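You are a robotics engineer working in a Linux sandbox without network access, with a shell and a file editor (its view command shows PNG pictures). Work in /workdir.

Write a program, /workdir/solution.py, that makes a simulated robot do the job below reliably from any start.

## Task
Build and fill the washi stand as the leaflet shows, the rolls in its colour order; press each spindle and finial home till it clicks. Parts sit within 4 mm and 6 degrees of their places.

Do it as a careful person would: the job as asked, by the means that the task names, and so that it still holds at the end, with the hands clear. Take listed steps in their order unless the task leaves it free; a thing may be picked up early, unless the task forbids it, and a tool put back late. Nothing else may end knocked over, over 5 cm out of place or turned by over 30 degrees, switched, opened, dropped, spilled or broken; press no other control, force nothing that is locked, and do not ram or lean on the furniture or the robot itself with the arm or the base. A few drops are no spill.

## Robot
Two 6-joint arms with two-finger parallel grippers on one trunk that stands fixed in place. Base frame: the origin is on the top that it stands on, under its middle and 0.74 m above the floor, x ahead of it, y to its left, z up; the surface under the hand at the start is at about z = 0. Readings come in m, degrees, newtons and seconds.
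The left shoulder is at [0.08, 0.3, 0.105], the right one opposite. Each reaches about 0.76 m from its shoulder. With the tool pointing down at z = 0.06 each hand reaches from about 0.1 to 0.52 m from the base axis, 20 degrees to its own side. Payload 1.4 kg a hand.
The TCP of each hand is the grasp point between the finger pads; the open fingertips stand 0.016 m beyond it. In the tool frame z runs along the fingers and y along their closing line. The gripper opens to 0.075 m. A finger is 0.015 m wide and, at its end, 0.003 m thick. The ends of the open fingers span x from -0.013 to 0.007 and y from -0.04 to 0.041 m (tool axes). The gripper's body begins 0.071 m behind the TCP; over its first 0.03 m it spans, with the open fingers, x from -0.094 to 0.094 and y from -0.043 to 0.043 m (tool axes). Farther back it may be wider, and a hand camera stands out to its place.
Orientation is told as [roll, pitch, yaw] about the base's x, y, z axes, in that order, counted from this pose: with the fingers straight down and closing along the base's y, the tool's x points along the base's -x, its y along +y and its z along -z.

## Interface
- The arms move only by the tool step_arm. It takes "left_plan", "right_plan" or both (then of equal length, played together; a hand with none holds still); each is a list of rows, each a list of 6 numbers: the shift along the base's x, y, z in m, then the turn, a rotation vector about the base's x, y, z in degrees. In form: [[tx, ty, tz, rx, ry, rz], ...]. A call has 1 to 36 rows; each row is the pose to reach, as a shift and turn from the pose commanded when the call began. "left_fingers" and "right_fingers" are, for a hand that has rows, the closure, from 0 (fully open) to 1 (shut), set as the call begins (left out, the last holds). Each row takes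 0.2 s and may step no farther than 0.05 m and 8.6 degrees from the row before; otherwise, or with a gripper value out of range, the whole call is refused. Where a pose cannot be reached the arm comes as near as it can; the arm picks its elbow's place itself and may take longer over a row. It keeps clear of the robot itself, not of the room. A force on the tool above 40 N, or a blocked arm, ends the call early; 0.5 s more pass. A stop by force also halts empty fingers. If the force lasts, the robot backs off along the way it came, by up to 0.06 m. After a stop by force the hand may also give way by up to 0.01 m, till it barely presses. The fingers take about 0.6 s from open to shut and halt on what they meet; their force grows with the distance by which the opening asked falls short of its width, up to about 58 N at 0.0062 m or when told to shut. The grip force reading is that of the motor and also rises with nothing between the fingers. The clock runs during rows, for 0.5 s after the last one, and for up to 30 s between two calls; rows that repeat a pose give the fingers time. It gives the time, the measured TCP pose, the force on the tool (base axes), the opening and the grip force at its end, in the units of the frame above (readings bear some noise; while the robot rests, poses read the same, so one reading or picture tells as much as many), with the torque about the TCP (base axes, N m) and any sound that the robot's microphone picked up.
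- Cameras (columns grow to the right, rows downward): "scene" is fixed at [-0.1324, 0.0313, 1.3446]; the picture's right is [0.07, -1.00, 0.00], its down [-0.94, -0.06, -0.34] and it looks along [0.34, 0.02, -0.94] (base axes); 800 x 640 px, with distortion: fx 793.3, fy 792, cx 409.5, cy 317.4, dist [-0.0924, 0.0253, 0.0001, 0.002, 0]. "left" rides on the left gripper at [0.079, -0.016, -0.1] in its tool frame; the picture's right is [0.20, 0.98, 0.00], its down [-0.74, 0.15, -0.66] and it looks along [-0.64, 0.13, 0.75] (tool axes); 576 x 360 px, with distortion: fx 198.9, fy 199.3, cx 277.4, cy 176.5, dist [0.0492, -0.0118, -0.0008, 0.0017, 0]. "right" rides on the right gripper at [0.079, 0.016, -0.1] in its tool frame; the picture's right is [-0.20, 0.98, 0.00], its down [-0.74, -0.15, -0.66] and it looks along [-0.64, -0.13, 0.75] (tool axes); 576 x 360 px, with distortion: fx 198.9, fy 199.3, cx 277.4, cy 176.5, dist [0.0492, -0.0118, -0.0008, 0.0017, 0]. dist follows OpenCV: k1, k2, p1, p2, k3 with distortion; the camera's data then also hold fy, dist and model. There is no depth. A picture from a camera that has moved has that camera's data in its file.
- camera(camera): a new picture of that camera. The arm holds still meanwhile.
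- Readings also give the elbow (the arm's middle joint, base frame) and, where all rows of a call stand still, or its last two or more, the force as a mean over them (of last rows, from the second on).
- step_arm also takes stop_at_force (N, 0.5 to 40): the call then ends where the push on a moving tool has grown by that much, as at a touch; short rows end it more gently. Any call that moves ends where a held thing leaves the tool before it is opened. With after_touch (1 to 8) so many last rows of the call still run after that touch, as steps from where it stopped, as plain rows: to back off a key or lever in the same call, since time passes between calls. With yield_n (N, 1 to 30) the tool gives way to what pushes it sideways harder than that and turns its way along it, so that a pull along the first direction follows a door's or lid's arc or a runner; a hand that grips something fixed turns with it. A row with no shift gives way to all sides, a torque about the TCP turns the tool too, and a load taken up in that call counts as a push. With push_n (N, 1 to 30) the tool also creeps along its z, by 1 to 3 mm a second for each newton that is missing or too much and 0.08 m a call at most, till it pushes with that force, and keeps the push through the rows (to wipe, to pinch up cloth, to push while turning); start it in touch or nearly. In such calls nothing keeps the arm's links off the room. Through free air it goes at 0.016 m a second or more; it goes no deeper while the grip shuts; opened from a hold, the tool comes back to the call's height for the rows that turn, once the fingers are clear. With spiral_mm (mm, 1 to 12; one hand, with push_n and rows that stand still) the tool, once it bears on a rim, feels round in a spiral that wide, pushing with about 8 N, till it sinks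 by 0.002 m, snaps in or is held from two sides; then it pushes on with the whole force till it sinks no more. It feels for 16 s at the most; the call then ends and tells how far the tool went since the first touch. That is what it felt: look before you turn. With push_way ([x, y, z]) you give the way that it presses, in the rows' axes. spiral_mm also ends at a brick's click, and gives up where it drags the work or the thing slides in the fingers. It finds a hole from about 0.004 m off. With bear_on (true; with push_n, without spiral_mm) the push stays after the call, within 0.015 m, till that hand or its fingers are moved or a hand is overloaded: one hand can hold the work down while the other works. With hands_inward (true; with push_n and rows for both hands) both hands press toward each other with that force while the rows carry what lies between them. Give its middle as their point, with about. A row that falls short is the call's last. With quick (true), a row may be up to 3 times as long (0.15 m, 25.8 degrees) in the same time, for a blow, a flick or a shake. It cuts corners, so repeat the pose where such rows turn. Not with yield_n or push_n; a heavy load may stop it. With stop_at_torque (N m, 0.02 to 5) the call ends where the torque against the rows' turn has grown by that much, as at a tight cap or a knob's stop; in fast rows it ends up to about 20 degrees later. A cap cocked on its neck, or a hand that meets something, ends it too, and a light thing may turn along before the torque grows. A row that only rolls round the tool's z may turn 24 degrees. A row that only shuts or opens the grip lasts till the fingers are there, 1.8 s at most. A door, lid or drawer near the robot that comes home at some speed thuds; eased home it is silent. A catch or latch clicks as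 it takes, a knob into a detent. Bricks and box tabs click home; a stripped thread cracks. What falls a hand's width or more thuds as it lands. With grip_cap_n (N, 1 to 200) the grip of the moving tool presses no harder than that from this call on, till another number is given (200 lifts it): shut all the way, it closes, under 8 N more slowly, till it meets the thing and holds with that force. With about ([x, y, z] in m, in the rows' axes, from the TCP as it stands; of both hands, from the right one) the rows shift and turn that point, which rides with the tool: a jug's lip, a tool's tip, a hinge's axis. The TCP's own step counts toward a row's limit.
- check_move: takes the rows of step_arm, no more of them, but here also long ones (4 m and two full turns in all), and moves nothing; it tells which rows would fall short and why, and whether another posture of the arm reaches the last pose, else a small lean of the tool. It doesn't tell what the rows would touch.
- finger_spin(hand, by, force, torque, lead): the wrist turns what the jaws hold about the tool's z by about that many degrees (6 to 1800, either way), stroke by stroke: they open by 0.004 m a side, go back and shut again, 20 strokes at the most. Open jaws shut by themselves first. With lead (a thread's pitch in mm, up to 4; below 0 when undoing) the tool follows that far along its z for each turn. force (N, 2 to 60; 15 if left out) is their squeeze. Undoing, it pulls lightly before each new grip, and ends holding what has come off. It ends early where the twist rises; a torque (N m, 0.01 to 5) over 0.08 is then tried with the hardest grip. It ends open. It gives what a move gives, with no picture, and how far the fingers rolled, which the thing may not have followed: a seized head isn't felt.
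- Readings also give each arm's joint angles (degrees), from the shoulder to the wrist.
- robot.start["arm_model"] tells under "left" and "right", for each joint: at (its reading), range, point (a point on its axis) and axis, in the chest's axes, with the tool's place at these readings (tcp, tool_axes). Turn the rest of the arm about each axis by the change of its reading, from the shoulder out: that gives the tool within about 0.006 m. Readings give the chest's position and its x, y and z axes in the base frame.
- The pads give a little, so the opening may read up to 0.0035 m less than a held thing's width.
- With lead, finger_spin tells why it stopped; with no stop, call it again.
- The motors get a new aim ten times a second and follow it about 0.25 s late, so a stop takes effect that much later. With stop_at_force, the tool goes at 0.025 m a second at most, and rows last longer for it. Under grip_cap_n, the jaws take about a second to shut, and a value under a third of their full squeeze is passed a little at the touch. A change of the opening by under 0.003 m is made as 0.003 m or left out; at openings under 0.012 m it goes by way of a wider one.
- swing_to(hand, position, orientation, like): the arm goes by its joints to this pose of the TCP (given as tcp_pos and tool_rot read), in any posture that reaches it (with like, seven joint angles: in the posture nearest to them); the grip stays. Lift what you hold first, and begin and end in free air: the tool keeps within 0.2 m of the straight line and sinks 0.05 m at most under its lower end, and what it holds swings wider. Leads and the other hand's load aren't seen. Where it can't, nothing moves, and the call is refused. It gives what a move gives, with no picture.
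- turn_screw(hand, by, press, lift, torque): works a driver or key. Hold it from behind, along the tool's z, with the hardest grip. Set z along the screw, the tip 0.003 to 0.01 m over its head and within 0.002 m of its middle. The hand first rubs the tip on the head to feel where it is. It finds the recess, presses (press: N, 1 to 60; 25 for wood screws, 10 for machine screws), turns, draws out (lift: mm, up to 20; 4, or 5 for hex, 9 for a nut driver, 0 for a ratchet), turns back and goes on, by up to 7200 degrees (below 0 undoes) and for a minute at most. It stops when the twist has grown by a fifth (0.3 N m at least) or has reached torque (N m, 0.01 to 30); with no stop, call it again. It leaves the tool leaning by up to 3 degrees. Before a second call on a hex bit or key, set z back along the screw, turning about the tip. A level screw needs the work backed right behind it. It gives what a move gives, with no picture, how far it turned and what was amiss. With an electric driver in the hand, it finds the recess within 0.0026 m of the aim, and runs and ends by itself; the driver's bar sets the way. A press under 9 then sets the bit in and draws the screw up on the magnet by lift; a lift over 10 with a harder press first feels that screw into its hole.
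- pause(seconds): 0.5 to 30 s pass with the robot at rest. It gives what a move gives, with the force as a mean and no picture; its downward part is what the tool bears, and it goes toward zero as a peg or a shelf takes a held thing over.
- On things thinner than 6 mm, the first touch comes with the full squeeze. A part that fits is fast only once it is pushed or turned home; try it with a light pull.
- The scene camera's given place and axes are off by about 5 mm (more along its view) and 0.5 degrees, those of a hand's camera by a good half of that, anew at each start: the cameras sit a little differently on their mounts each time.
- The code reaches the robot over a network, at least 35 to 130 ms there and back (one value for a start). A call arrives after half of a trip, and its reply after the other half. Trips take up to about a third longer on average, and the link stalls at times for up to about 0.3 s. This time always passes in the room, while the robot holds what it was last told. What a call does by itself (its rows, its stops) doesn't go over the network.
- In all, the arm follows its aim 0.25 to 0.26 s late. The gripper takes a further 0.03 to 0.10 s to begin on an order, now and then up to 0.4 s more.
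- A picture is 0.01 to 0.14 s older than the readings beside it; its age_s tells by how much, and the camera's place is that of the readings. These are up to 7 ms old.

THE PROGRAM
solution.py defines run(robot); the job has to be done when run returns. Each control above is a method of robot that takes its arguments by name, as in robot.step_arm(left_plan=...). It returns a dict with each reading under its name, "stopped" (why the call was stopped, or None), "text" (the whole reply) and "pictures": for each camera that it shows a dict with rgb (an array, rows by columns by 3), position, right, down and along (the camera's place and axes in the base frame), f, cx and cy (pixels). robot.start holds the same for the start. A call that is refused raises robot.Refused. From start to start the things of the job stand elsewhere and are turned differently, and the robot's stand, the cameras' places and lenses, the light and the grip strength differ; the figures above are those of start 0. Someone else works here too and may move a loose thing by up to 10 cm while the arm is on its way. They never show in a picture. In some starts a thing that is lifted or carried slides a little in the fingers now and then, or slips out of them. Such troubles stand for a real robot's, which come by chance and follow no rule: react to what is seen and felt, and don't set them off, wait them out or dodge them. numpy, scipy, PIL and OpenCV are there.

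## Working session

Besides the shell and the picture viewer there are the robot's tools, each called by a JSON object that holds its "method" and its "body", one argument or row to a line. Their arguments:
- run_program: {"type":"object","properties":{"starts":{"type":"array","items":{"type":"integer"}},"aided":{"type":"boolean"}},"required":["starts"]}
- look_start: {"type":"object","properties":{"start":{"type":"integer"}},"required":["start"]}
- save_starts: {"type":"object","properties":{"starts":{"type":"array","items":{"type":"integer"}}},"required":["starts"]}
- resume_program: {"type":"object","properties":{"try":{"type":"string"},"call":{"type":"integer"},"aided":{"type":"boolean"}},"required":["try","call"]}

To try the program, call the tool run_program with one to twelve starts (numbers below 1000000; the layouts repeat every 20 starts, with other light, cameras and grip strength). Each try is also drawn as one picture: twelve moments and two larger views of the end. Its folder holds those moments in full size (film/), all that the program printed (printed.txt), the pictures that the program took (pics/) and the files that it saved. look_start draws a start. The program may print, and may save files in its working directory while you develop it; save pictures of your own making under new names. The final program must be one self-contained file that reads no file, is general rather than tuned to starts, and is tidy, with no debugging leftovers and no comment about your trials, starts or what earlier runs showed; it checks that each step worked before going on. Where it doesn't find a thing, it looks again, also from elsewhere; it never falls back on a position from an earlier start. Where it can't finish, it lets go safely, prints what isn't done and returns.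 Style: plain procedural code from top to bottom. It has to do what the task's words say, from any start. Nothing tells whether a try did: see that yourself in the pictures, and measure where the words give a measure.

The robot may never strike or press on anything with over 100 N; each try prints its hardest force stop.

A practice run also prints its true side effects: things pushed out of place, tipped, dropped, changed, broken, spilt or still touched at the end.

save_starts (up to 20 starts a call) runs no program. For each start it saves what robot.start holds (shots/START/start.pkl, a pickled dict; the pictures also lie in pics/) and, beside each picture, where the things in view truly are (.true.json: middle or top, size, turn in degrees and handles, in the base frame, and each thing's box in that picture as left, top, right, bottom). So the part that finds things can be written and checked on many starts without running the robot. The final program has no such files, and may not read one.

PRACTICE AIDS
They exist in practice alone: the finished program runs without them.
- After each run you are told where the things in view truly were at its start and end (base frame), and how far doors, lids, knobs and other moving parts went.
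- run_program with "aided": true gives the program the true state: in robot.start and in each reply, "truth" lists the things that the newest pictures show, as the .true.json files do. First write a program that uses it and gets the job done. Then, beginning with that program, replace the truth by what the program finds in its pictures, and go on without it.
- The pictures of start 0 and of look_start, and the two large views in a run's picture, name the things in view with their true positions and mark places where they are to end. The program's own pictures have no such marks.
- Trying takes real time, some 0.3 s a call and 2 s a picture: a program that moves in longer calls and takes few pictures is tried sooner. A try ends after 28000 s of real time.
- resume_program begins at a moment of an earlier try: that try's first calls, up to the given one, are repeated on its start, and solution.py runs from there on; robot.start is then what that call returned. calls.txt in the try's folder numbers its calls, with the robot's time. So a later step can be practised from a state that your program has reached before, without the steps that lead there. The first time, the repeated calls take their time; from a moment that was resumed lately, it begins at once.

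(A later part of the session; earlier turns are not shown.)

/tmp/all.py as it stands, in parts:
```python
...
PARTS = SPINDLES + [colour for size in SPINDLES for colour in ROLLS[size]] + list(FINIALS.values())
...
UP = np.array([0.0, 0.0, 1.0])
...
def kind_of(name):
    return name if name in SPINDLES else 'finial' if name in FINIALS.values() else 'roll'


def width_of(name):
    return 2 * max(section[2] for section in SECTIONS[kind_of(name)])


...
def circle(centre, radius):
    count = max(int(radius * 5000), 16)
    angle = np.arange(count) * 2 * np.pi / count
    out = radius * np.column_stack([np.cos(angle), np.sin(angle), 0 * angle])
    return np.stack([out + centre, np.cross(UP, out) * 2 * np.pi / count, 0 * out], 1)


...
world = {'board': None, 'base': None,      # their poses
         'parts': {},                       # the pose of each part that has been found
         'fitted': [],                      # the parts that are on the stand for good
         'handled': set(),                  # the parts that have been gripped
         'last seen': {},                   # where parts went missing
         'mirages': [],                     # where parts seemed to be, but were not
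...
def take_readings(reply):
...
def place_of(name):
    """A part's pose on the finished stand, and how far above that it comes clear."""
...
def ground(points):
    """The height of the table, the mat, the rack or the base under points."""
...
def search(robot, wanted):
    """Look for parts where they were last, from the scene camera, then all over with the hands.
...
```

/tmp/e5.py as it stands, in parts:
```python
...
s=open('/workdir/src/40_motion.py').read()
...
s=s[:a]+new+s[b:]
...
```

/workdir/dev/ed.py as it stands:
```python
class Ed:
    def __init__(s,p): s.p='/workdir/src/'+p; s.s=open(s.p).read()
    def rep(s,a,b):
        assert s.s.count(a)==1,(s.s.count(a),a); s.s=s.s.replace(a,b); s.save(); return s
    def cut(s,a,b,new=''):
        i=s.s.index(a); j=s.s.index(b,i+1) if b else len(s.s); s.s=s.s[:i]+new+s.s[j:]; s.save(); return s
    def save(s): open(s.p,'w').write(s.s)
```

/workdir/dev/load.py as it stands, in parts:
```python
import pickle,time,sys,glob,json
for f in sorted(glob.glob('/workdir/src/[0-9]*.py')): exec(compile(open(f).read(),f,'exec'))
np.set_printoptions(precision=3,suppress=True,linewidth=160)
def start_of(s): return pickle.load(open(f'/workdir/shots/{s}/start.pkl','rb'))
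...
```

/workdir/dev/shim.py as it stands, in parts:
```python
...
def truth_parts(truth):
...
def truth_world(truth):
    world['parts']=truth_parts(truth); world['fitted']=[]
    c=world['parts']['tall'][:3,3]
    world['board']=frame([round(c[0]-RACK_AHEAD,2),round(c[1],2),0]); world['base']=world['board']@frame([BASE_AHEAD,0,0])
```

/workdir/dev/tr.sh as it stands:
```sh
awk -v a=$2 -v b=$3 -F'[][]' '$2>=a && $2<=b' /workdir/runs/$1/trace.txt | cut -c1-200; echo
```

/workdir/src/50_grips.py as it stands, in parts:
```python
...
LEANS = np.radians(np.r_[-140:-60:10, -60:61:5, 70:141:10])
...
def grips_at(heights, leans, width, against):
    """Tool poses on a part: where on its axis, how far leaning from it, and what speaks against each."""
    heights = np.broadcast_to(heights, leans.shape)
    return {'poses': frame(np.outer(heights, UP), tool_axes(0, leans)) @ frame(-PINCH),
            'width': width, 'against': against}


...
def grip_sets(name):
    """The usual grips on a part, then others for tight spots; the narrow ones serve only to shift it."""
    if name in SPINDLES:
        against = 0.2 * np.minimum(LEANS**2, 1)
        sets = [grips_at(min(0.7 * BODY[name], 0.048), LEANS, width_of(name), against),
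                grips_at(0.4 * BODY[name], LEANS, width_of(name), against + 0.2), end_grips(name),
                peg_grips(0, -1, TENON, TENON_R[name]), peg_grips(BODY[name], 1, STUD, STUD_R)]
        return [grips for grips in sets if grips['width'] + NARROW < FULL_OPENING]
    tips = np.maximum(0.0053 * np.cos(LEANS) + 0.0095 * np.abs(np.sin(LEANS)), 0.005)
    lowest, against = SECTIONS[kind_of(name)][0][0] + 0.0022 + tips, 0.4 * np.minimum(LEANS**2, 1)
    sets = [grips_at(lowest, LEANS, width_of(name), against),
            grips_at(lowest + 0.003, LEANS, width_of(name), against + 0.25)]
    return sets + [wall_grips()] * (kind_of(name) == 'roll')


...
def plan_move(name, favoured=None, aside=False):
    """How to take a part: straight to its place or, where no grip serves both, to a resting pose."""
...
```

{"method": "run_program", "body": {
  "starts": [208,201,212,213,214,215,216,217,218,219]
}}

```text
start 208: the program ran to its end; ended at 883 s after 605 calls; force stops 0; side effects: none; picture: runs/042_start208/film.png
truly, at the start (base frame, m): pink washi roll middle [0.416, -0.317, 0.015], turned -119.0 degrees; red washi roll middle [0.152, -0.008, 0.013], turned 38.0 degrees; orange washi roll middle [0.107, -0.159, 0.008], turned -149.0 degrees; yellow washi roll middle [0.255, 0.149, 0.015], turned 6.0 degrees; green washi roll middle [0.366, -0.169, 0.015], turned -47.0 degrees; teal washi roll middle [0.426, 0.105, 0.015], turned 55.0 degrees; blue washi roll middle [0.319, 0.252, 0.012], turned -48.0 degrees; purple washi roll middle [0.358, -0.491, 0.008], turned -104.0 degrees; black washi roll middle [0.38, -0.392, 0.015], turned 122.0 degrees; white washi roll middle [0.3, 0.08, 0.015], turned -75.0 degrees; short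 beech spindle middle [0.349, -0.039, 0.02], turned -135.0 degrees; walnut finial middle [0.149, 0.203, 0.016], turned -153.0 degrees; medium beech spindle middle [0.385, -0.022, 0.02], turned -175.0 degrees; walnut finial middle [0.155, -0.393, 0.018], turned 147.0 degrees; tall beech spindle middle [0.425, -0.1, 0.06], turned 90.0 degrees; walnut finial middle [0.438, 0.023, 0.019], turned -128.0 degrees
truly, at the end (base frame, m): pink washi roll middle [0.244, -0.024, 0.037], turned 93.0 degrees; red washi roll middle [0.245, -0.023, 0.052], turned -15.0 degrees; orange washi roll middle [0.244, -0.101, 0.037], turned -39.0 degrees; yellow washi roll middle [0.244, -0.101, 0.052], turned -3.0 degrees; green washi roll middle [0.245, -0.102, 0.067], turned 144.0 degrees; teal washi roll middle [0.245, -0.178, 0.037], turned 24.0 degrees; blue washi roll middle [0.245, -0.177, 0.052], turned -40.0 degrees; purple washi roll middle [0.245, -0.179, 0.067], turned -157.0 degrees; black washi roll middle [0.245, -0.178, 0.082], turned -157.0 degrees; white washi roll middle [0.245, -0.18, 0.097], turned 145.0 degrees; walnut finial middle [0.245, -0.022, 0.075], turned 45.0 degrees; walnut finial middle [0.245, -0.178, 0.12], turned -67.0 degrees; tall beech spindle middle [0.245, -0.178, 0.066], turned 89.0 degrees; walnut finial middle [0.245, -0.1, 0.09], turned -33.0 degrees; marble base middle [0.245, -0.1, 0.018], turned -90.0 degrees; tape project board middle [0.32, -0.1, 0.012], turned -90.0 degrees
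[604] The stand is built and filled.

start 201: the program ran to its end; ended at 1042 s after 671 calls; force stops 0; side effects: none; picture: runs/042_start201/film.png
truly, at the start (base frame, m): pink washi roll middle [0.327, -0.181, 0.015], turned 123.0 degrees; red washi roll middle [0.326, 0.359, 0.011], turned -148.0 degrees; orange washi roll middle [0.142, -0.062, 0.011], turned 66.0 degrees; yellow washi roll middle [0.15, 0.178, 0.012], turned 50.0 degrees; green washi roll middle [0.453, -0.211, 0.015], turned 156.0 degrees; teal washi roll middle [0.376, 0.15, 0.015], turned -29.0 degrees; blue washi roll middle [0.251, 0.355, 0.012], turned 69.0 degrees; purple washi roll middle [0.223, -0.32, 0.015], turned 120.0 degrees; black washi roll middle [0.023, -0.143, 0.008], turned 73.0 degrees; white washi roll middle [0.3, 0.18, 0.015], turned -75.0 degrees; short beech spindle middle [0.466, 0.049, 0.02], turned -19.0 degrees; walnut finial middle [0.436, 0.336, 0.019], turned -36.0 degrees; medium beech spindle middle [0.473, 0.003, 0.02], turned 161.0 degrees; walnut finial middle [0.223, -0.157, 0.019], turned -151.0 degrees; tall beech spindle middle [0.425, 0.0, 0.06], turned 90.0 degrees; walnut finial middle [0.376, -0.029, 0.019], turned 85.0 degrees
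truly, at the end (base frame, m): pink washi roll middle [0.244, 0.077, 0.037], turned 14.0 degrees; red washi roll middle [0.244, 0.079, 0.052], turned 70.0 degrees; orange washi roll middle [0.244, 0.002, 0.037], turned -67.0 degrees; yellow washi roll middle [0.244, 0.002, 0.052], turned -1.0 degrees; green washi roll middle [0.244, -0.001, 0.067], turned -154.0 degrees; teal washi roll middle [0.243, -0.076, 0.037], turned 65.0 degrees; blue washi roll middle [0.244, -0.076, 0.052], turned -82.0 degrees; purple washi roll middle [0.245, -0.079, 0.067], turned -60.0 degrees; black washi roll middle [0.245, -0.079, 0.082], turned -165.0 degrees; white washi roll middle [0.245, -0.076, 0.097], turned 22.0 degrees; walnut finial middle [0.244, 0.079, 0.075], turned 56.0 degrees; walnut finial middle [0.244, -0.077, 0.12], turned 100.0 degrees; tall beech spindle middle [0.244, -0.077, 0.066], turned 68.0 degrees; walnut finial middle [0.244, 0.001, 0.09], turned 67.0 degrees; marble base middle [0.244, 0.001, 0.018], turned -90.0 degrees; tape project board middle [0.32, 0.0, 0.012], turned -90.0 degrees
[339] orange: it is not where it was
[670] The stand is built and filled.

start 212: the program ran to its end; ended at 847 s after 579 calls; force stops 0; side effects: none; picture: runs/042_start212/film.png
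truly, at the start (base frame, m): pink washi roll middle [0.384, -0.072, 0.015], turned -45.0 degrees; red washi roll middle [0.356, 0.3, 0.012], turned 2.0 degrees; orange washi roll middle [0.404, -0.395, 0.013], turned 69.0 degrees; yellow washi roll middle [0.242, 0.123, 0.015], turned -44.0 degrees; green washi roll middle [0.393, -0.222, 0.015], turned 137.0 degrees; teal washi roll middle [0.469, 0.128, 0.015], turned 15.0 degrees; blue washi roll middle [0.242, 0.282, 0.015], turned 84.0 degrees; purple washi roll middle [0.046, -0.151, 0.008], turned -78.0 degrees; black washi roll middle [0.205, -0.352, 0.013], turned 12.0 degrees; white washi roll middle [0.418, 0.034, 0.015], turned -47.0 degrees; short beech spindle middle [0.376, 0.129, 0.02], turned 154.0 degrees; walnut finial middle [0.377, 0.222, 0.019], turned 144.0 degrees; medium beech spindle middle [0.443, -0.168, 0.02], turned -164.0 degrees; walnut finial middle [0.312, -0.398, 0.016], turned 20.0 degrees; tall beech spindle middle [0.475, -0.05, 0.06], turned 90.0 degrees; walnut finial middle [0.506, -0.204, 0.019], turned -127.0 degrees
truly, at the end (base frame, m): pink washi roll middle [0.294, 0.027, 0.037], turned 164.0 degrees; red washi roll middle [0.294, 0.028, 0.052], turned -70.0 degrees; orange washi roll middle [0.295, -0.051, 0.037], turned 139.0 degrees; yellow washi roll middle [0.295, -0.051, 0.052], turned -66.0 degrees; green washi roll middle [0.295, -0.05, 0.067], turned 26.0 degrees; teal washi roll middle [0.296, -0.127, 0.037], turned -27.0 degrees; blue washi roll middle [0.295, -0.127, 0.052], turned 83.0 degrees; purple washi roll middle [0.296, -0.128, 0.067], turned -28.0 degrees; black washi roll middle [0.295, -0.129, 0.082], turned 5.0 degrees; white washi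 roll middle [0.295, -0.129, 0.097], turned -68.0 degrees; walnut finial middle [0.295, 0.028, 0.075], turned -106.0 degrees; medium beech spindle middle [0.295, -0.05, 0.051], turned -165.0 degrees; walnut finial middle [0.295, -0.128, 0.12], turned 140.0 degrees; tall beech spindle middle [0.295, -0.128, 0.066], turned 70.0 degrees; walnut finial middle [0.295, -0.05, 0.09], turned 132.0 degrees; marble base middle [0.295, -0.05, 0.018], turned -90.0 degrees
[187] pink: it is not where it was
[578] The stand is built and filled.

start 213: the program ran to its end; ended at 920 s after 610 calls; force stops 0; side effects: none; picture: runs/042_start213/film.png
truly, at the start (base frame, m): pink washi roll middle [0.329, -0.202, 0.015], turned 126.0 degrees; red washi roll middle [0.471, 0.228, 0.015], turned -105.0 degrees; orange washi roll middle [0.339, -0.47, 0.008], turned 28.0 degrees; yellow washi roll middle [0.148, 0.155, 0.012], turned 65.0 degrees; green washi roll middle [0.421, -0.227, 0.015], turned 111.0 degrees; teal washi roll middle [0.347, -0.014, 0.015], turned -121.0 degrees; blue washi roll middle [0.147, 0.243, 0.012], turned 122.0 degrees; purple washi roll middle [0.193, -0.357, 0.015], turned -103.0 degrees; black washi roll middle [0.265, -0.41, 0.011], turned 92.0 degrees; white washi roll middle [0.324, -0.117, 0.015], turned 170.0 degrees; short beech spindle middle [0.439, 0.096, 0.02], turned 155.0 degrees; walnut finial middle [0.238, 0.279, 0.019], turned -95.0 degrees; medium beech spindle middle [0.472, 0.038, 0.02], turned -25.0 degrees; walnut finial middle [0.154, -0.224, 0.017], turned 115.0 degrees; tall beech spindle middle [0.425, -0.05, 0.06], turned 90.0 degrees; walnut finial middle [0.375, 0.06, 0.019], turned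 148.0 degrees
truly, at the end (base frame, m): pink washi roll middle [0.244, 0.027, 0.037], turned 17.0 degrees; red washi roll middle [0.246, 0.027, 0.052], turned -146.0 degrees; orange washi roll middle [0.244, -0.051, 0.037], turned 120.0 degrees; yellow washi roll middle [0.246, -0.049, 0.052], turned 172.0 degrees; green washi roll middle [0.244, -0.051, 0.067], turned 141.0 degrees; teal washi roll middle [0.246, -0.127, 0.037], turned -141.0 degrees; blue washi roll middle [0.245, -0.127, 0.052], turned -38.0 degrees; purple washi roll middle [0.246, -0.129, 0.067], turned 99.0 degrees; black washi roll middle [0.245, -0.128, 0.082], turned -147.0 degrees; white washi roll middle [0.246, -0.129, 0.097], turned 30.0 degrees; walnut finial middle [0.245, 0.028, 0.075], turned -145.0 degrees; medium beech spindle middle [0.245, -0.05, 0.051], turned 152.0 degrees; walnut finial middle [0.245, -0.128, 0.12], turned 43.0 degrees; tall beech spindle middle [0.245, -0.128, 0.066], turned 58.0 degrees; walnut finial middle [0.245, -0.05, 0.09], turned 128.0 degrees; marble base middle [0.245, -0.05, 0.018], turned -90.0 degrees
[295] yellow: it is not where it was
[310] yellow: the fingers do not get down round it
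[609] The stand is built and filled.

start 214: the program ran to its end; ended at 876 s after 634 calls; force stops 0; side effects: none; picture: runs/042_start214/film.png
truly, at the start (base frame, m): pink washi roll middle [0.364, -0.224, 0.015], turned 53.0 degrees; red washi roll middle [0.383, 0.331, 0.015], turned -51.0 degrees; orange washi roll middle [0.198, -0.142, 0.012], turned -104.0 degrees; yellow washi roll middle [0.196, -0.003, 0.012], turned -71.0 degrees; green washi roll middle [0.488, -0.149, 0.015], turned -173.0 degrees; teal washi roll middle [0.405, 0.061, 0.015], turned 86.0 degrees; blue washi roll middle [0.516, 0.296, 0.015], turned -108.0 degrees; purple washi roll middle [0.313, -0.352, 0.012], turned -155.0 degrees; black washi roll middle [0.443, -0.359, 0.011], turned -54.0 degrees; white washi roll middle [0.445, 0.153, 0.015], turned 167.0 degrees; short beech spindle middle [0.515, 0.172, 0.02], turned -173.0 degrees; walnut finial middle [0.259, 0.358, 0.012], turned -28.0 degrees; medium beech spindle middle [0.495, -0.222, 0.02], turned -164.0 degrees; walnut finial middle [0.45, -0.285, 0.019], turned 90.0 degrees; tall beech spindle middle [0.475, 0.0, 0.06], turned 90.0 degrees; walnut finial middle [0.398, -0.1, 0.019], turned -107.0 degrees
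truly, at the end (base frame, m): pink washi roll middle [0.295, 0.077, 0.037], turned 104.0 degrees; red washi roll middle [0.294, 0.079, 0.052], turned -56.0 degrees; orange washi roll middle [0.295, 0.001, 0.037], turned -63.0 degrees; yellow washi roll middle [0.295, 0.001, 0.052], turned -134.0 degrees; green washi roll middle [0.296, -0.001, 0.067], turned -143.0 degrees; teal washi roll middle [0.295, -0.079, 0.037], turned -44.0 degrees; blue washi roll middle [0.294, -0.077, 0.052], turned -147.0 degrees; purple washi roll middle [0.294, -0.079, 0.067], turned 176.0 degrees; black washi roll middle [0.295, -0.079, 0.082], turned 76.0 degrees; white washi roll middle [0.295, -0.076, 0.097], turned -3.0 degrees; walnut finial middle [0.295, 0.0, 0.09], turned -29.0 degrees; walnut finial middle [0.295, -0.078, 0.12], turned 139.0 degrees; tall beech spindle middle [0.295, -0.078, 0.066], turned 71.0 degrees; walnut finial middle [0.295, 0.078, 0.075], turned 143.0 degrees; marble base middle [0.295, 0.0, 0.018], turned -90.0 degrees; folded red t-shirt middle [0.2, -0.737, 0.035], turned -89.0 degrees
[633] The stand is built and filled.

start 215: the program ran to its end; ended at 850 s after 552 calls; force stops 0; side effects: none; picture: runs/042_start215/film.png
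truly, at the start (base frame, m): pink washi roll middle [0.427, -0.06, 0.015], turned -93.0 degrees; red washi roll middle [0.351, 0.442, 0.015], turned 14.0 degrees; orange washi roll middle [0.258, -0.172, 0.015], turned -111.0 degrees; yellow washi roll middle [0.236, 0.431, 0.015], turned 112.0 degrees; green washi roll middle [0.469, 0.005, 0.015], turned 44.0 degrees; teal washi roll middle [0.418, 0.314, 0.015], turned -95.0 degrees; blue washi roll middle [0.223, 0.33, 0.015], turned -3.0 degrees; purple washi roll middle [0.061, -0.112, 0.008], turned 164.0 degrees; black washi roll middle [0.11, 0.028, 0.008], turned -69.0 degrees; white washi roll middle [0.501, 0.284, 0.015], turned -180.0 degrees; short beech spindle middle [0.437, 0.095, 0.02], turned 178.0 degrees; walnut finial middle [0.417, 0.501, 0.016], turned -160.0 degrees; medium beech spindle middle [0.408, 0.17, 0.02], turned -159.0 degrees; walnut finial middle [0.349, -0.232, 0.012], turned -118.0 degrees; tall beech spindle middle [0.475, 0.15, 0.06], turned 90.0 degrees; walnut finial middle [0.404, 0.246, 0.019], turned 150.0 degrees
truly, at the end (base frame, m): red washi roll middle [0.295, 0.228, 0.052], turned 123.0 degrees; orange washi roll middle [0.294, 0.151, 0.037], turned 159.0 degrees; yellow washi roll middle [0.294, 0.151, 0.052], turned 32.0 degrees; green washi roll middle [0.296, 0.151, 0.067], turned 54.0 degrees; teal washi roll middle [0.294, 0.073, 0.037], turned -155.0 degrees; blue washi roll middle [0.295, 0.073, 0.052], turned 176.0 degrees; purple washi roll middle [0.295, 0.074, 0.067], turned -136.0 degrees; black washi roll middle [0.296, 0.073, 0.082], turned -18.0 degrees; white washi roll middle [0.296, 0.074, 0.097], turned 149.0 degrees; walnut finial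 middle [0.295, 0.072, 0.12], turned 77.0 degrees; walnut finial middle [0.295, 0.15, 0.09], turned -118.0 degrees; walnut finial middle [0.295, 0.228, 0.075], turned -71.0 degrees; folded red t-shirt middle [0.2, -0.587, 0.035], turned -89.0 degrees; folded green t-shirt middle [0.208, -0.586, 0.014], turned -91.0 degrees; keepsake box middle [0.165, -0.585, 0.015], turned -90.0 degrees; marble base middle [0.295, 0.15, 0.018], turned -90.0 degrees
[551] The stand is built and filled.

start 216: the program ran to its end; ended at 901 s after 614 calls; force stops 0; side effects: none; picture: runs/042_start216/film.png
truly, at the start (base frame, m): pink washi roll middle [0.364, -0.186, 0.015], turned -105.0 degrees; red washi roll middle [0.145, -0.042, 0.012], turned 133.0 degrees; orange washi roll middle [0.113, -0.19, 0.008], turned -66.0 degrees; yellow washi roll middle [0.152, 0.115, 0.013], turned 69.0 degrees; green washi roll middle [0.451, -0.294, 0.015], turned -77.0 degrees; teal washi roll middle [0.334, -0.028, 0.015], turned -26.0 degrees; blue washi roll middle [0.374, 0.257, 0.011], turned -58.0 degrees; purple washi roll middle [0.214, -0.424, 0.015], turned -78.0 degrees; black washi roll middle [0.036, -0.175, 0.008], turned -8.0 degrees; white washi roll middle [0.334, 0.107, 0.015], turned -163.0 degrees; short beech spindle middle [0.464, -0.062, 0.02], turned 180.0 degrees; walnut finial middle [0.448, 0.253, 0.015], turned -73.0 degrees; medium beech spindle middle [0.394, 0.089, 0.02], turned 171.0 degrees; walnut finial middle [0.292, -0.489, 0.012], turned -148.0 degrees; tall beech spindle middle [0.425, -0.1, 0.06], turned 90.0 degrees; walnut finial middle [0.357, 0.04, 0.019], turned 11.0 degrees
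truly, at the end (base frame, m): pink washi roll middle [0.246, -0.022, 0.037], turned -114.0 degrees; red washi roll middle [0.245, -0.023, 0.052], turned -67.0 degrees; orange washi roll middle [0.244, -0.099, 0.037], turned 49.0 degrees; yellow washi roll middle [0.245, -0.098, 0.052], turned 9.0 degrees; green washi roll middle [0.244, -0.101, 0.067], turned -18.0 degrees; teal washi roll middle [0.244, -0.179, 0.037], turned -66.0 degrees; blue washi roll middle [0.245, -0.177, 0.052], turned -59.0 degrees; purple washi roll middle [0.246, -0.179, 0.067], turned 53.0 degrees; black washi roll middle [0.245, -0.178, 0.082], turned -154.0 degrees; white washi roll middle [0.246, -0.178, 0.097], turned -71.0 degrees; walnut finial middle [0.245, -0.178, 0.12], turned -73.0 degrees; walnut finial middle [0.245, -0.1, 0.09], turned 153.0 degrees; tall beech spindle middle [0.245, -0.178, 0.066], turned 88.0 degrees; walnut finial middle [0.245, -0.022, 0.075], turned 13.0 degrees; marble base middle [0.245, -0.1, 0.018], turned -90.0 degrees; tape project board middle [0.32, -0.1, 0.012], turned -90.0 degrees
[258] orange: it has slid to the fingertips
[613] The stand is built and filled.

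start 217: the program ran to its end; ended at 886 s after 585 calls; force stops 0; side effects: none; picture: runs/042_start217/film.png
truly, at the start (base frame, m): pink washi roll middle [0.374, -0.235, 0.015], turned 87.0 degrees; red washi roll middle [0.258, 0.237, 0.015], turned -8.0 degrees; orange washi roll middle [0.203, -0.299, 0.013], turned 165.0 degrees; yellow washi roll middle [0.441, 0.254, 0.012], turned -32.0 degrees; green washi roll middle [0.461, -0.313, 0.015], turned -41.0 degrees; teal washi roll middle [0.493, 0.122, 0.015], turned 43.0 degrees; blue washi roll middle [0.205, 0.003, 0.013], turned 24.0 degrees; purple washi roll middle [0.441, -0.468, 0.008], turned -24.0 degrees; black washi roll middle [0.332, -0.363, 0.015], turned 169.0 degrees; white washi roll middle [0.345, 0.124, 0.015], turned -72.0 degrees; short beech spindle middle [0.363, 0.004, 0.02], turned 148.0 degrees; walnut finial middle [0.506, 0.213, 0.019], turned 118.0 degrees; medium beech spindle middle [0.417, -0.152, 0.02], turned -172.0 degrees; walnut finial middle [0.205, -0.389, 0.017], turned -84.0 degrees; tall beech spindle middle [0.475, -0.1, 0.06], turned 90.0 degrees; walnut finial middle [0.498, -0.248, 0.019], turned 168.0 degrees
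truly, at the end (base frame, m): pink washi roll middle [0.296, -0.022, 0.037], turned -30.0 degrees; red washi roll middle [0.294, -0.022, 0.052], turned -17.0 degrees; orange washi roll middle [0.294, -0.101, 0.037], turned -14.0 degrees; yellow washi roll middle [0.294, -0.099, 0.052], turned -12.0 degrees; green washi roll middle [0.294, -0.101, 0.067], turned -141.0 degrees; teal washi roll middle [0.294, -0.178, 0.037], turned -1.0 degrees; blue washi roll middle [0.296, -0.178, 0.052], turned 56.0 degrees; purple washi roll middle [0.296, -0.179, 0.067], turned 47.0 degrees; black washi roll middle [0.294, -0.18, 0.082], turned 81.0 degrees; white washi roll middle [0.294, -0.179, 0.097], turned -89.0 degrees; walnut finial middle [0.295, -0.022, 0.075], turned 78.0 degrees; medium beech spindle middle [0.295, -0.1, 0.051], turned -72.0 degrees; walnut finial middle [0.295, -0.178, 0.12], turned 42.0 degrees; tall beech spindle middle [0.295, -0.178, 0.066], turned 110.0 degrees; walnut finial middle [0.295, -0.1, 0.09], turned -163.0 degrees; marble base middle [0.295, -0.1, 0.018], turned -90.0 degrees
[42] short: it is not where it was
[584] The stand is built and filled.

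start 218: the program ran to its end; ended at 1103 s after 755 calls; force stops 0; side effects: none; picture: runs/042_start218/film.png
truly, at the start (base frame, m): pink washi roll middle [0.35, -0.13, 0.015], turned 164.0 degrees; red washi roll middle [0.538, 0.326, 0.013], turned 133.0 degrees; orange washi roll middle [0.121, -0.106, 0.008], turned -143.0 degrees; yellow washi roll middle [0.204, 0.024, 0.013], turned 92.0 degrees; green washi roll middle [0.474, -0.156, 0.015], turned 90.0 degrees; teal washi roll middle [0.428, 0.209, 0.015], turned -52.0 degrees; blue washi roll middle [0.319, 0.207, 0.015], turned -81.0 degrees; purple washi roll middle [0.172, -0.262, 0.008], turned 117.0 degrees; black washi roll middle [0.259, -0.288, 0.015], turned -58.0 degrees; white washi roll middle [0.391, -0.037, 0.015], turned -90.0 degrees; short beech spindle middle [0.518, 0.141, 0.02], turned -168.0 degrees; walnut finial middle [0.432, 0.312, 0.019], turned 17.0 degrees; medium beech spindle middle [0.448, -0.091, 0.02], turned -167.0 degrees; walnut finial middle [0.338, -0.317, 0.012], turned -78.0 degrees; tall beech spindle middle [0.475, 0.05, 0.06], turned 90.0 degrees; walnut finial middle [0.421, 0.11, 0.019], turned -61.0 degrees
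truly, at the end (base frame, m): red washi roll middle [0.295, 0.129, 0.052], turned 153.0 degrees; orange washi roll middle [0.294, 0.052, 0.037], turned 36.0 degrees; yellow washi roll middle [0.297, 0.051, 0.052], turned 52.0 degrees; green washi roll middle [0.294, 0.05, 0.067], turned -10.0 degrees; teal washi roll middle [0.295, -0.028, 0.037], turned -102.0 degrees; blue washi roll middle [0.294, -0.027, 0.052], turned 17.0 degrees; purple washi roll middle [0.294, -0.028, 0.067], turned 78.0 degrees; black washi roll middle [0.295, -0.029, 0.082], turned 42.0 degrees; white washi roll middle [0.294, -0.028, 0.097], turned -90.0 degrees; walnut finial middle [0.296, 0.129, 0.075], turned -179.0 degrees; medium beech spindle middle [0.295, 0.051, 0.051], turned -176.0 degrees; walnut finial middle [0.295, 0.051, 0.09], turned -157.0 degrees; tall beech spindle middle [0.295, -0.027, 0.066], turned 62.0 degrees; walnut finial middle [0.295, -0.027, 0.12], turned -72.0 degrees; marble base middle [0.295, 0.051, 0.018], turned -90.0 degrees; folded red t-shirt middle [0.2, -0.687, 0.035], turned -89.0 degrees
[592] finial 1: it does not go in
[754] The stand is built and filled.

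start 219: the program ran to its end; ended at 913 s after 613 calls; force stops 0; side effects: none; picture: runs/042_start219/film.png
truly, at the start (base frame, m): pink washi roll middle [0.431, -0.209, 0.015], turned -141.0 degrees; red washi roll middle [0.343, 0.076, 0.015], turned -38.0 degrees; orange washi roll middle [0.311, -0.387, 0.015], turned 78.0 degrees; yellow washi roll middle [0.348, 0.195, 0.013], turned -175.0 degrees; green washi roll middle [0.46, -0.359, 0.015], turned -97.0 degrees; teal washi roll middle [0.411, -0.056, 0.015], turned -68.0 degrees; blue washi roll middle [0.279, 0.196, 0.013], turned 118.0 degrees; purple washi roll middle [0.419, -0.511, 0.011], turned -135.0 degrees; black washi roll middle [0.179, -0.321, 0.008], turned 135.0 degrees; white washi roll middle [0.468, 0.056, 0.015], turned -122.0 degrees; short beech spindle middle [0.52, -0.08, 0.02], turned 140.0 degrees; walnut finial middle [0.217, 0.135, 0.019], turned 84.0 degrees; medium beech spindle middle [0.493, -0.274, 0.02], turned -131.0 degrees; walnut finial middle [0.226, -0.504, 0.015], turned 11.0 degrees; tall beech spindle middle [0.475, -0.15, 0.06], turned 90.0 degrees; walnut finial middle [0.427, -0.119, 0.019], turned 153.0 degrees
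truly, at the end (base frame, m): pink washi roll middle [0.295, -0.072, 0.037], turned -79.0 degrees; red washi roll middle [0.294, -0.073, 0.052], turned -176.0 degrees; orange washi roll middle [0.294, -0.151, 0.037], turned -11.0 degrees; yellow washi roll middle [0.294, -0.149, 0.052], turned -146.0 degrees; green washi roll middle [0.294, -0.15, 0.067], turned -46.0 degrees; teal washi roll middle [0.295, -0.229, 0.037], turned 42.0 degrees; blue washi roll middle [0.294, -0.229, 0.052], turned 20.0 degrees; purple washi roll middle [0.295, -0.229, 0.067], turned 37.0 degrees; black washi roll middle [0.296, -0.228, 0.082], turned 85.0 degrees; white washi roll middle [0.294, -0.229, 0.097], turned -130.0 degrees; walnut finial middle [0.295, -0.15, 0.09], turned 43.0 degrees; walnut finial middle [0.295, -0.072, 0.075], turned 158.0 degrees; tall beech spindle middle [0.295, -0.228, 0.066], turned 103.0 degrees; walnut finial middle [0.295, -0.228, 0.12], turned 172.0 degrees; marble base middle [0.295, -0.15, 0.018], turned -90.0 degrees; tape project board middle [0.37, -0.15, 0.012], turned -90.0 degrees
[612] The stand is built and filled.
```

```bash
cd /workdir; bash dev/tr.sh 042_start218 460 520 | grep -v "look\|feel" | cut -c1-130 | head -24; python3 - <<'E'
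import re,glob
rows=[]
for f in sorted(glob.glob('/workdir/runs/0[2-4][0-9]_start*/trace.txt')):
    if int(f.split('/')[3][:3])<29: continue
    cur=None
    for l in open(f):
        m=re.search(r' plan (finial \d) .* ax \[(.*?)\] lean (-?\d+) w(\d+)( o\d+)?( RELAY)?',l)
        if m: cur=dict(run=f.split('/')[3],lean=int(m[3]),touch=0,hold=[],relay='RELAY' in l); continue
        if ' plan ' in l: cur=None
        if cur is None: continue
        m=re.search(r'hold \d+ m([\d.]+)/([\d.]+) s([\d.]+)',l)
        if m: cur['hold'].append(float(m[1]))
        m=re.search(r'sink (\d+) short',l)
        if m and int(m[1])>2: cur['touch']+=1
        if 'DONE' in l or '!!' in l or 'press' in l:
            if cur['touch']: rows.append((cur['lean'],cur['touch'],sum(cur['hold'])/len(cur['hold']),cur['run']))
            cur=None
import collections,numpy as np
B=collections.defaultdict(list)
for lean,t,h,r in rows: B[int(np.floor(lean/10)*10)].append((t,h))
for k in sorted(B): print(k,len(B[k]),'touches',collections.Counter(t for t,_ in B[k]).most_common(),'merit %.2f'%np.mean([h for _,h in B[k]]))
print([(l,t,round(h,2),r) for l,t,h,r in rows if t>3])
E
```

```text
[461]    refit 21 m0.67 c0.95 [ 0.4  0.6 -0. ]
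[465]   gripped finial 1 0.0332 off [0.1 0.1 0.5]
[467]    hold 91 m0.54/0.54 s0.73 shift 1.5
[469]    hold 98 m0.57/0.61 s0.65 shift 0.2
[474]    hold 98 m0.61/0.64 s0.68 shift 0.2
[477]   sink 5 short 6.6 off [-0.   0.1 11.6] F [ 0.6 -1.3  4.9]
[481]    hold 98 m0.57/0.60 s0.63 shift 0.2
[488]   sink 7 short 5.6 off [ 0.1 -2.5 12.1] F [ 0.5 -0.3  4.7]
[492]    hold 99 m0.60/0.64 s0.68 shift 0.2
[494]   sink 7 short 4.5 off [ 1.5  0.5 11.6] F [ 0.8 -1.1  3.2]
[498]    hold 99 m0.60/0.59 s0.69 shift 0.1
[503]   sink 7 short 5.2 off [ 0.6 -1.5 11.9] F [-0.9 -1.2  3.4]
[507]    hold 99 m0.61/0.64 s0.70 shift 0.1
[513]   sink 7 short 5.1 off [ 0.2 -3.  12. ] F [ 0.4 -0.6  2.3]
[517]    hold 100 m0.61/0.64 s0.70 shift 0.2
[520]   sink 7 short 5.1 off [-1.8 -0.6 12.1] F [-0.4 -1.1  4.1]

-40 1 touches [(1, 1)] merit 0.94
-30 15 touches [(1, 14), (2, 1)] merit 0.89
-20 38 touches [(1, 36), (2, 2)] merit 0.84
-10 36 touches [(1, 31), (2, 3), (3, 1), (14, 1)] merit 0.62
0 4 touches [(1, 2), (4, 1), (3, 1)] merit 0.57
10 21 touches [(2, 9), (1, 6), (3, 4), (4, 1), (14, 1)] merit 0.53
20 8 touches [(1, 4), (2, 3), (3, 1)] merit 0.59
30 14 touches [(1, 9), (3, 3), (2, 2)] merit 0.69
40 1 touches [(1, 1)] merit 0.80
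[(15, 4, 0.47, '038_start1111'), (5, 4, 0.55, '039_start1019'), (15, 14, 0.53, '041_start205'), (-5, 14, 0.59, '042_start218')]
```

```bash
cd /workdir; export OMP_NUM_THREADS=1 OPENBLAS_NUM_THREADS=1; python3 - <<'E'
import sys; sys.path.insert(0,'dev')
from ed import Ed
Ed('50_grips.py').rep("""    sets = [grips_at(lowest, LEANS, width_of(name), against),
""","""    if kind_of(name) == 'finial':               # seen from the side it is nearly round, so its tilt is unsure
        against += 0.22 * np.exp(-((LEANS - 0.15) / 0.33)**4)
    sets = [grips_at(lowest, LEANS, width_of(name), against),
""")
E
cat > /tmp/a.py <<'E'
exec(open(sys.argv[1] if (sys:=__import__('sys')) else 0).read())
import os,collections
TR={}
for s in sorted(int(x) for x in os.listdir('/workdir/shots'))[:80]:
    T=json.load(open(f'/workdir/shots/{s}/pics/000_scene.true.json'))
    if len(truth_parts(T))>len(truth_parts(TR[s%20]) if s%20 in TR else {}): TR[s%20]=T
st=start_of(1000); take_readings(st); out=[]
for k in range(20):
    truth_world(TR[k])
    for n in PARTS[:13]: world['parts'][n]=place_of(n)[0]; world['fitted'].append(n)
    for n in PARTS[13:]:
        if n not in world['parts']: continue
        P=world['parts'][n]; P[2,3]=ground(P[:3,3]+circle(0*UP,0.017)[:,0]).clip(0,0.007).max()
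        m=plan_move(n)
        out.append((round(np.degrees(np.arctan2(*(-P[:3,2]@m['tool'][:3,[0,2]])))),round(float(m['merit']),2),m['rest'] is not None))
        world['parts'][n]=place_of(n)[0]; world['fitted'].append(n)
print(sorted(collections.Counter(l for l,_,r in out if not r).items()),'relays',sum(r for *_,r in out),'low',sorted(m for _,m,_ in out)[:8])
E
sed "s#/workdir/src/#/workdir/dev/bak/src_042/#" dev/load.py > /tmp/load_old.py; (python3 /tmp/a.py /tmp/load_old.py | sed 's/^/old /' & python3 /tmp/a.py dev/load.py | sed 's/^/new /'; wait)
```

```text
old [(-35, 1), (-30, 1), (-25, 7), (-20, 7), (-15, 1), (-10, 11), (-5, 17), (5, 1), (10, 5), (15, 3), (20, 1), (25, 1), (30, 2), (35, 1)] relays 0 low [0.64, 0.83, 0.84, 0.85, 0.86, 0.87, 0.87, 0.88]
new [(-35, 1), (-30, 1), (-25, 7), (-20, 36), (-15, 4), (-10, 4), (35, 5), (40, 1)] relays 0 low [0.56, 0.66, 0.79, 0.82, 0.82, 0.83, 0.85, 0.86]
```

```bash
cd /workdir; mkdir -p dev/bak/src_043 && cp src/*.py dev/bak/src_043/; cat src/*.py | sed -e :a -e '/^\n*$/{$d;N;ba' -e '}' > solution.py; python3 dev/lint.py solution.py; python3 -c "import runpy; print('run' in runpy.run_path('solution.py'))"; grep -n "open(\|pickle\|truth\|time\.\|^import\|^from" solution.py; grep -n -i "trial\|earlier\|debug\|TODO\|start [0-9]" solution.py; awk 'length>115' solution.py | wc -l; md5sum solution.py
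```

```text
unused [] dups []
blank runs 0 lines 2118
True
9:import cv2
10:import numpy as np
11:from scipy.spatial import ConvexHull
12:from scipy.spatial.transform import Rotation
0
56082534824a99787413a59785c7f59b  solution.py
```

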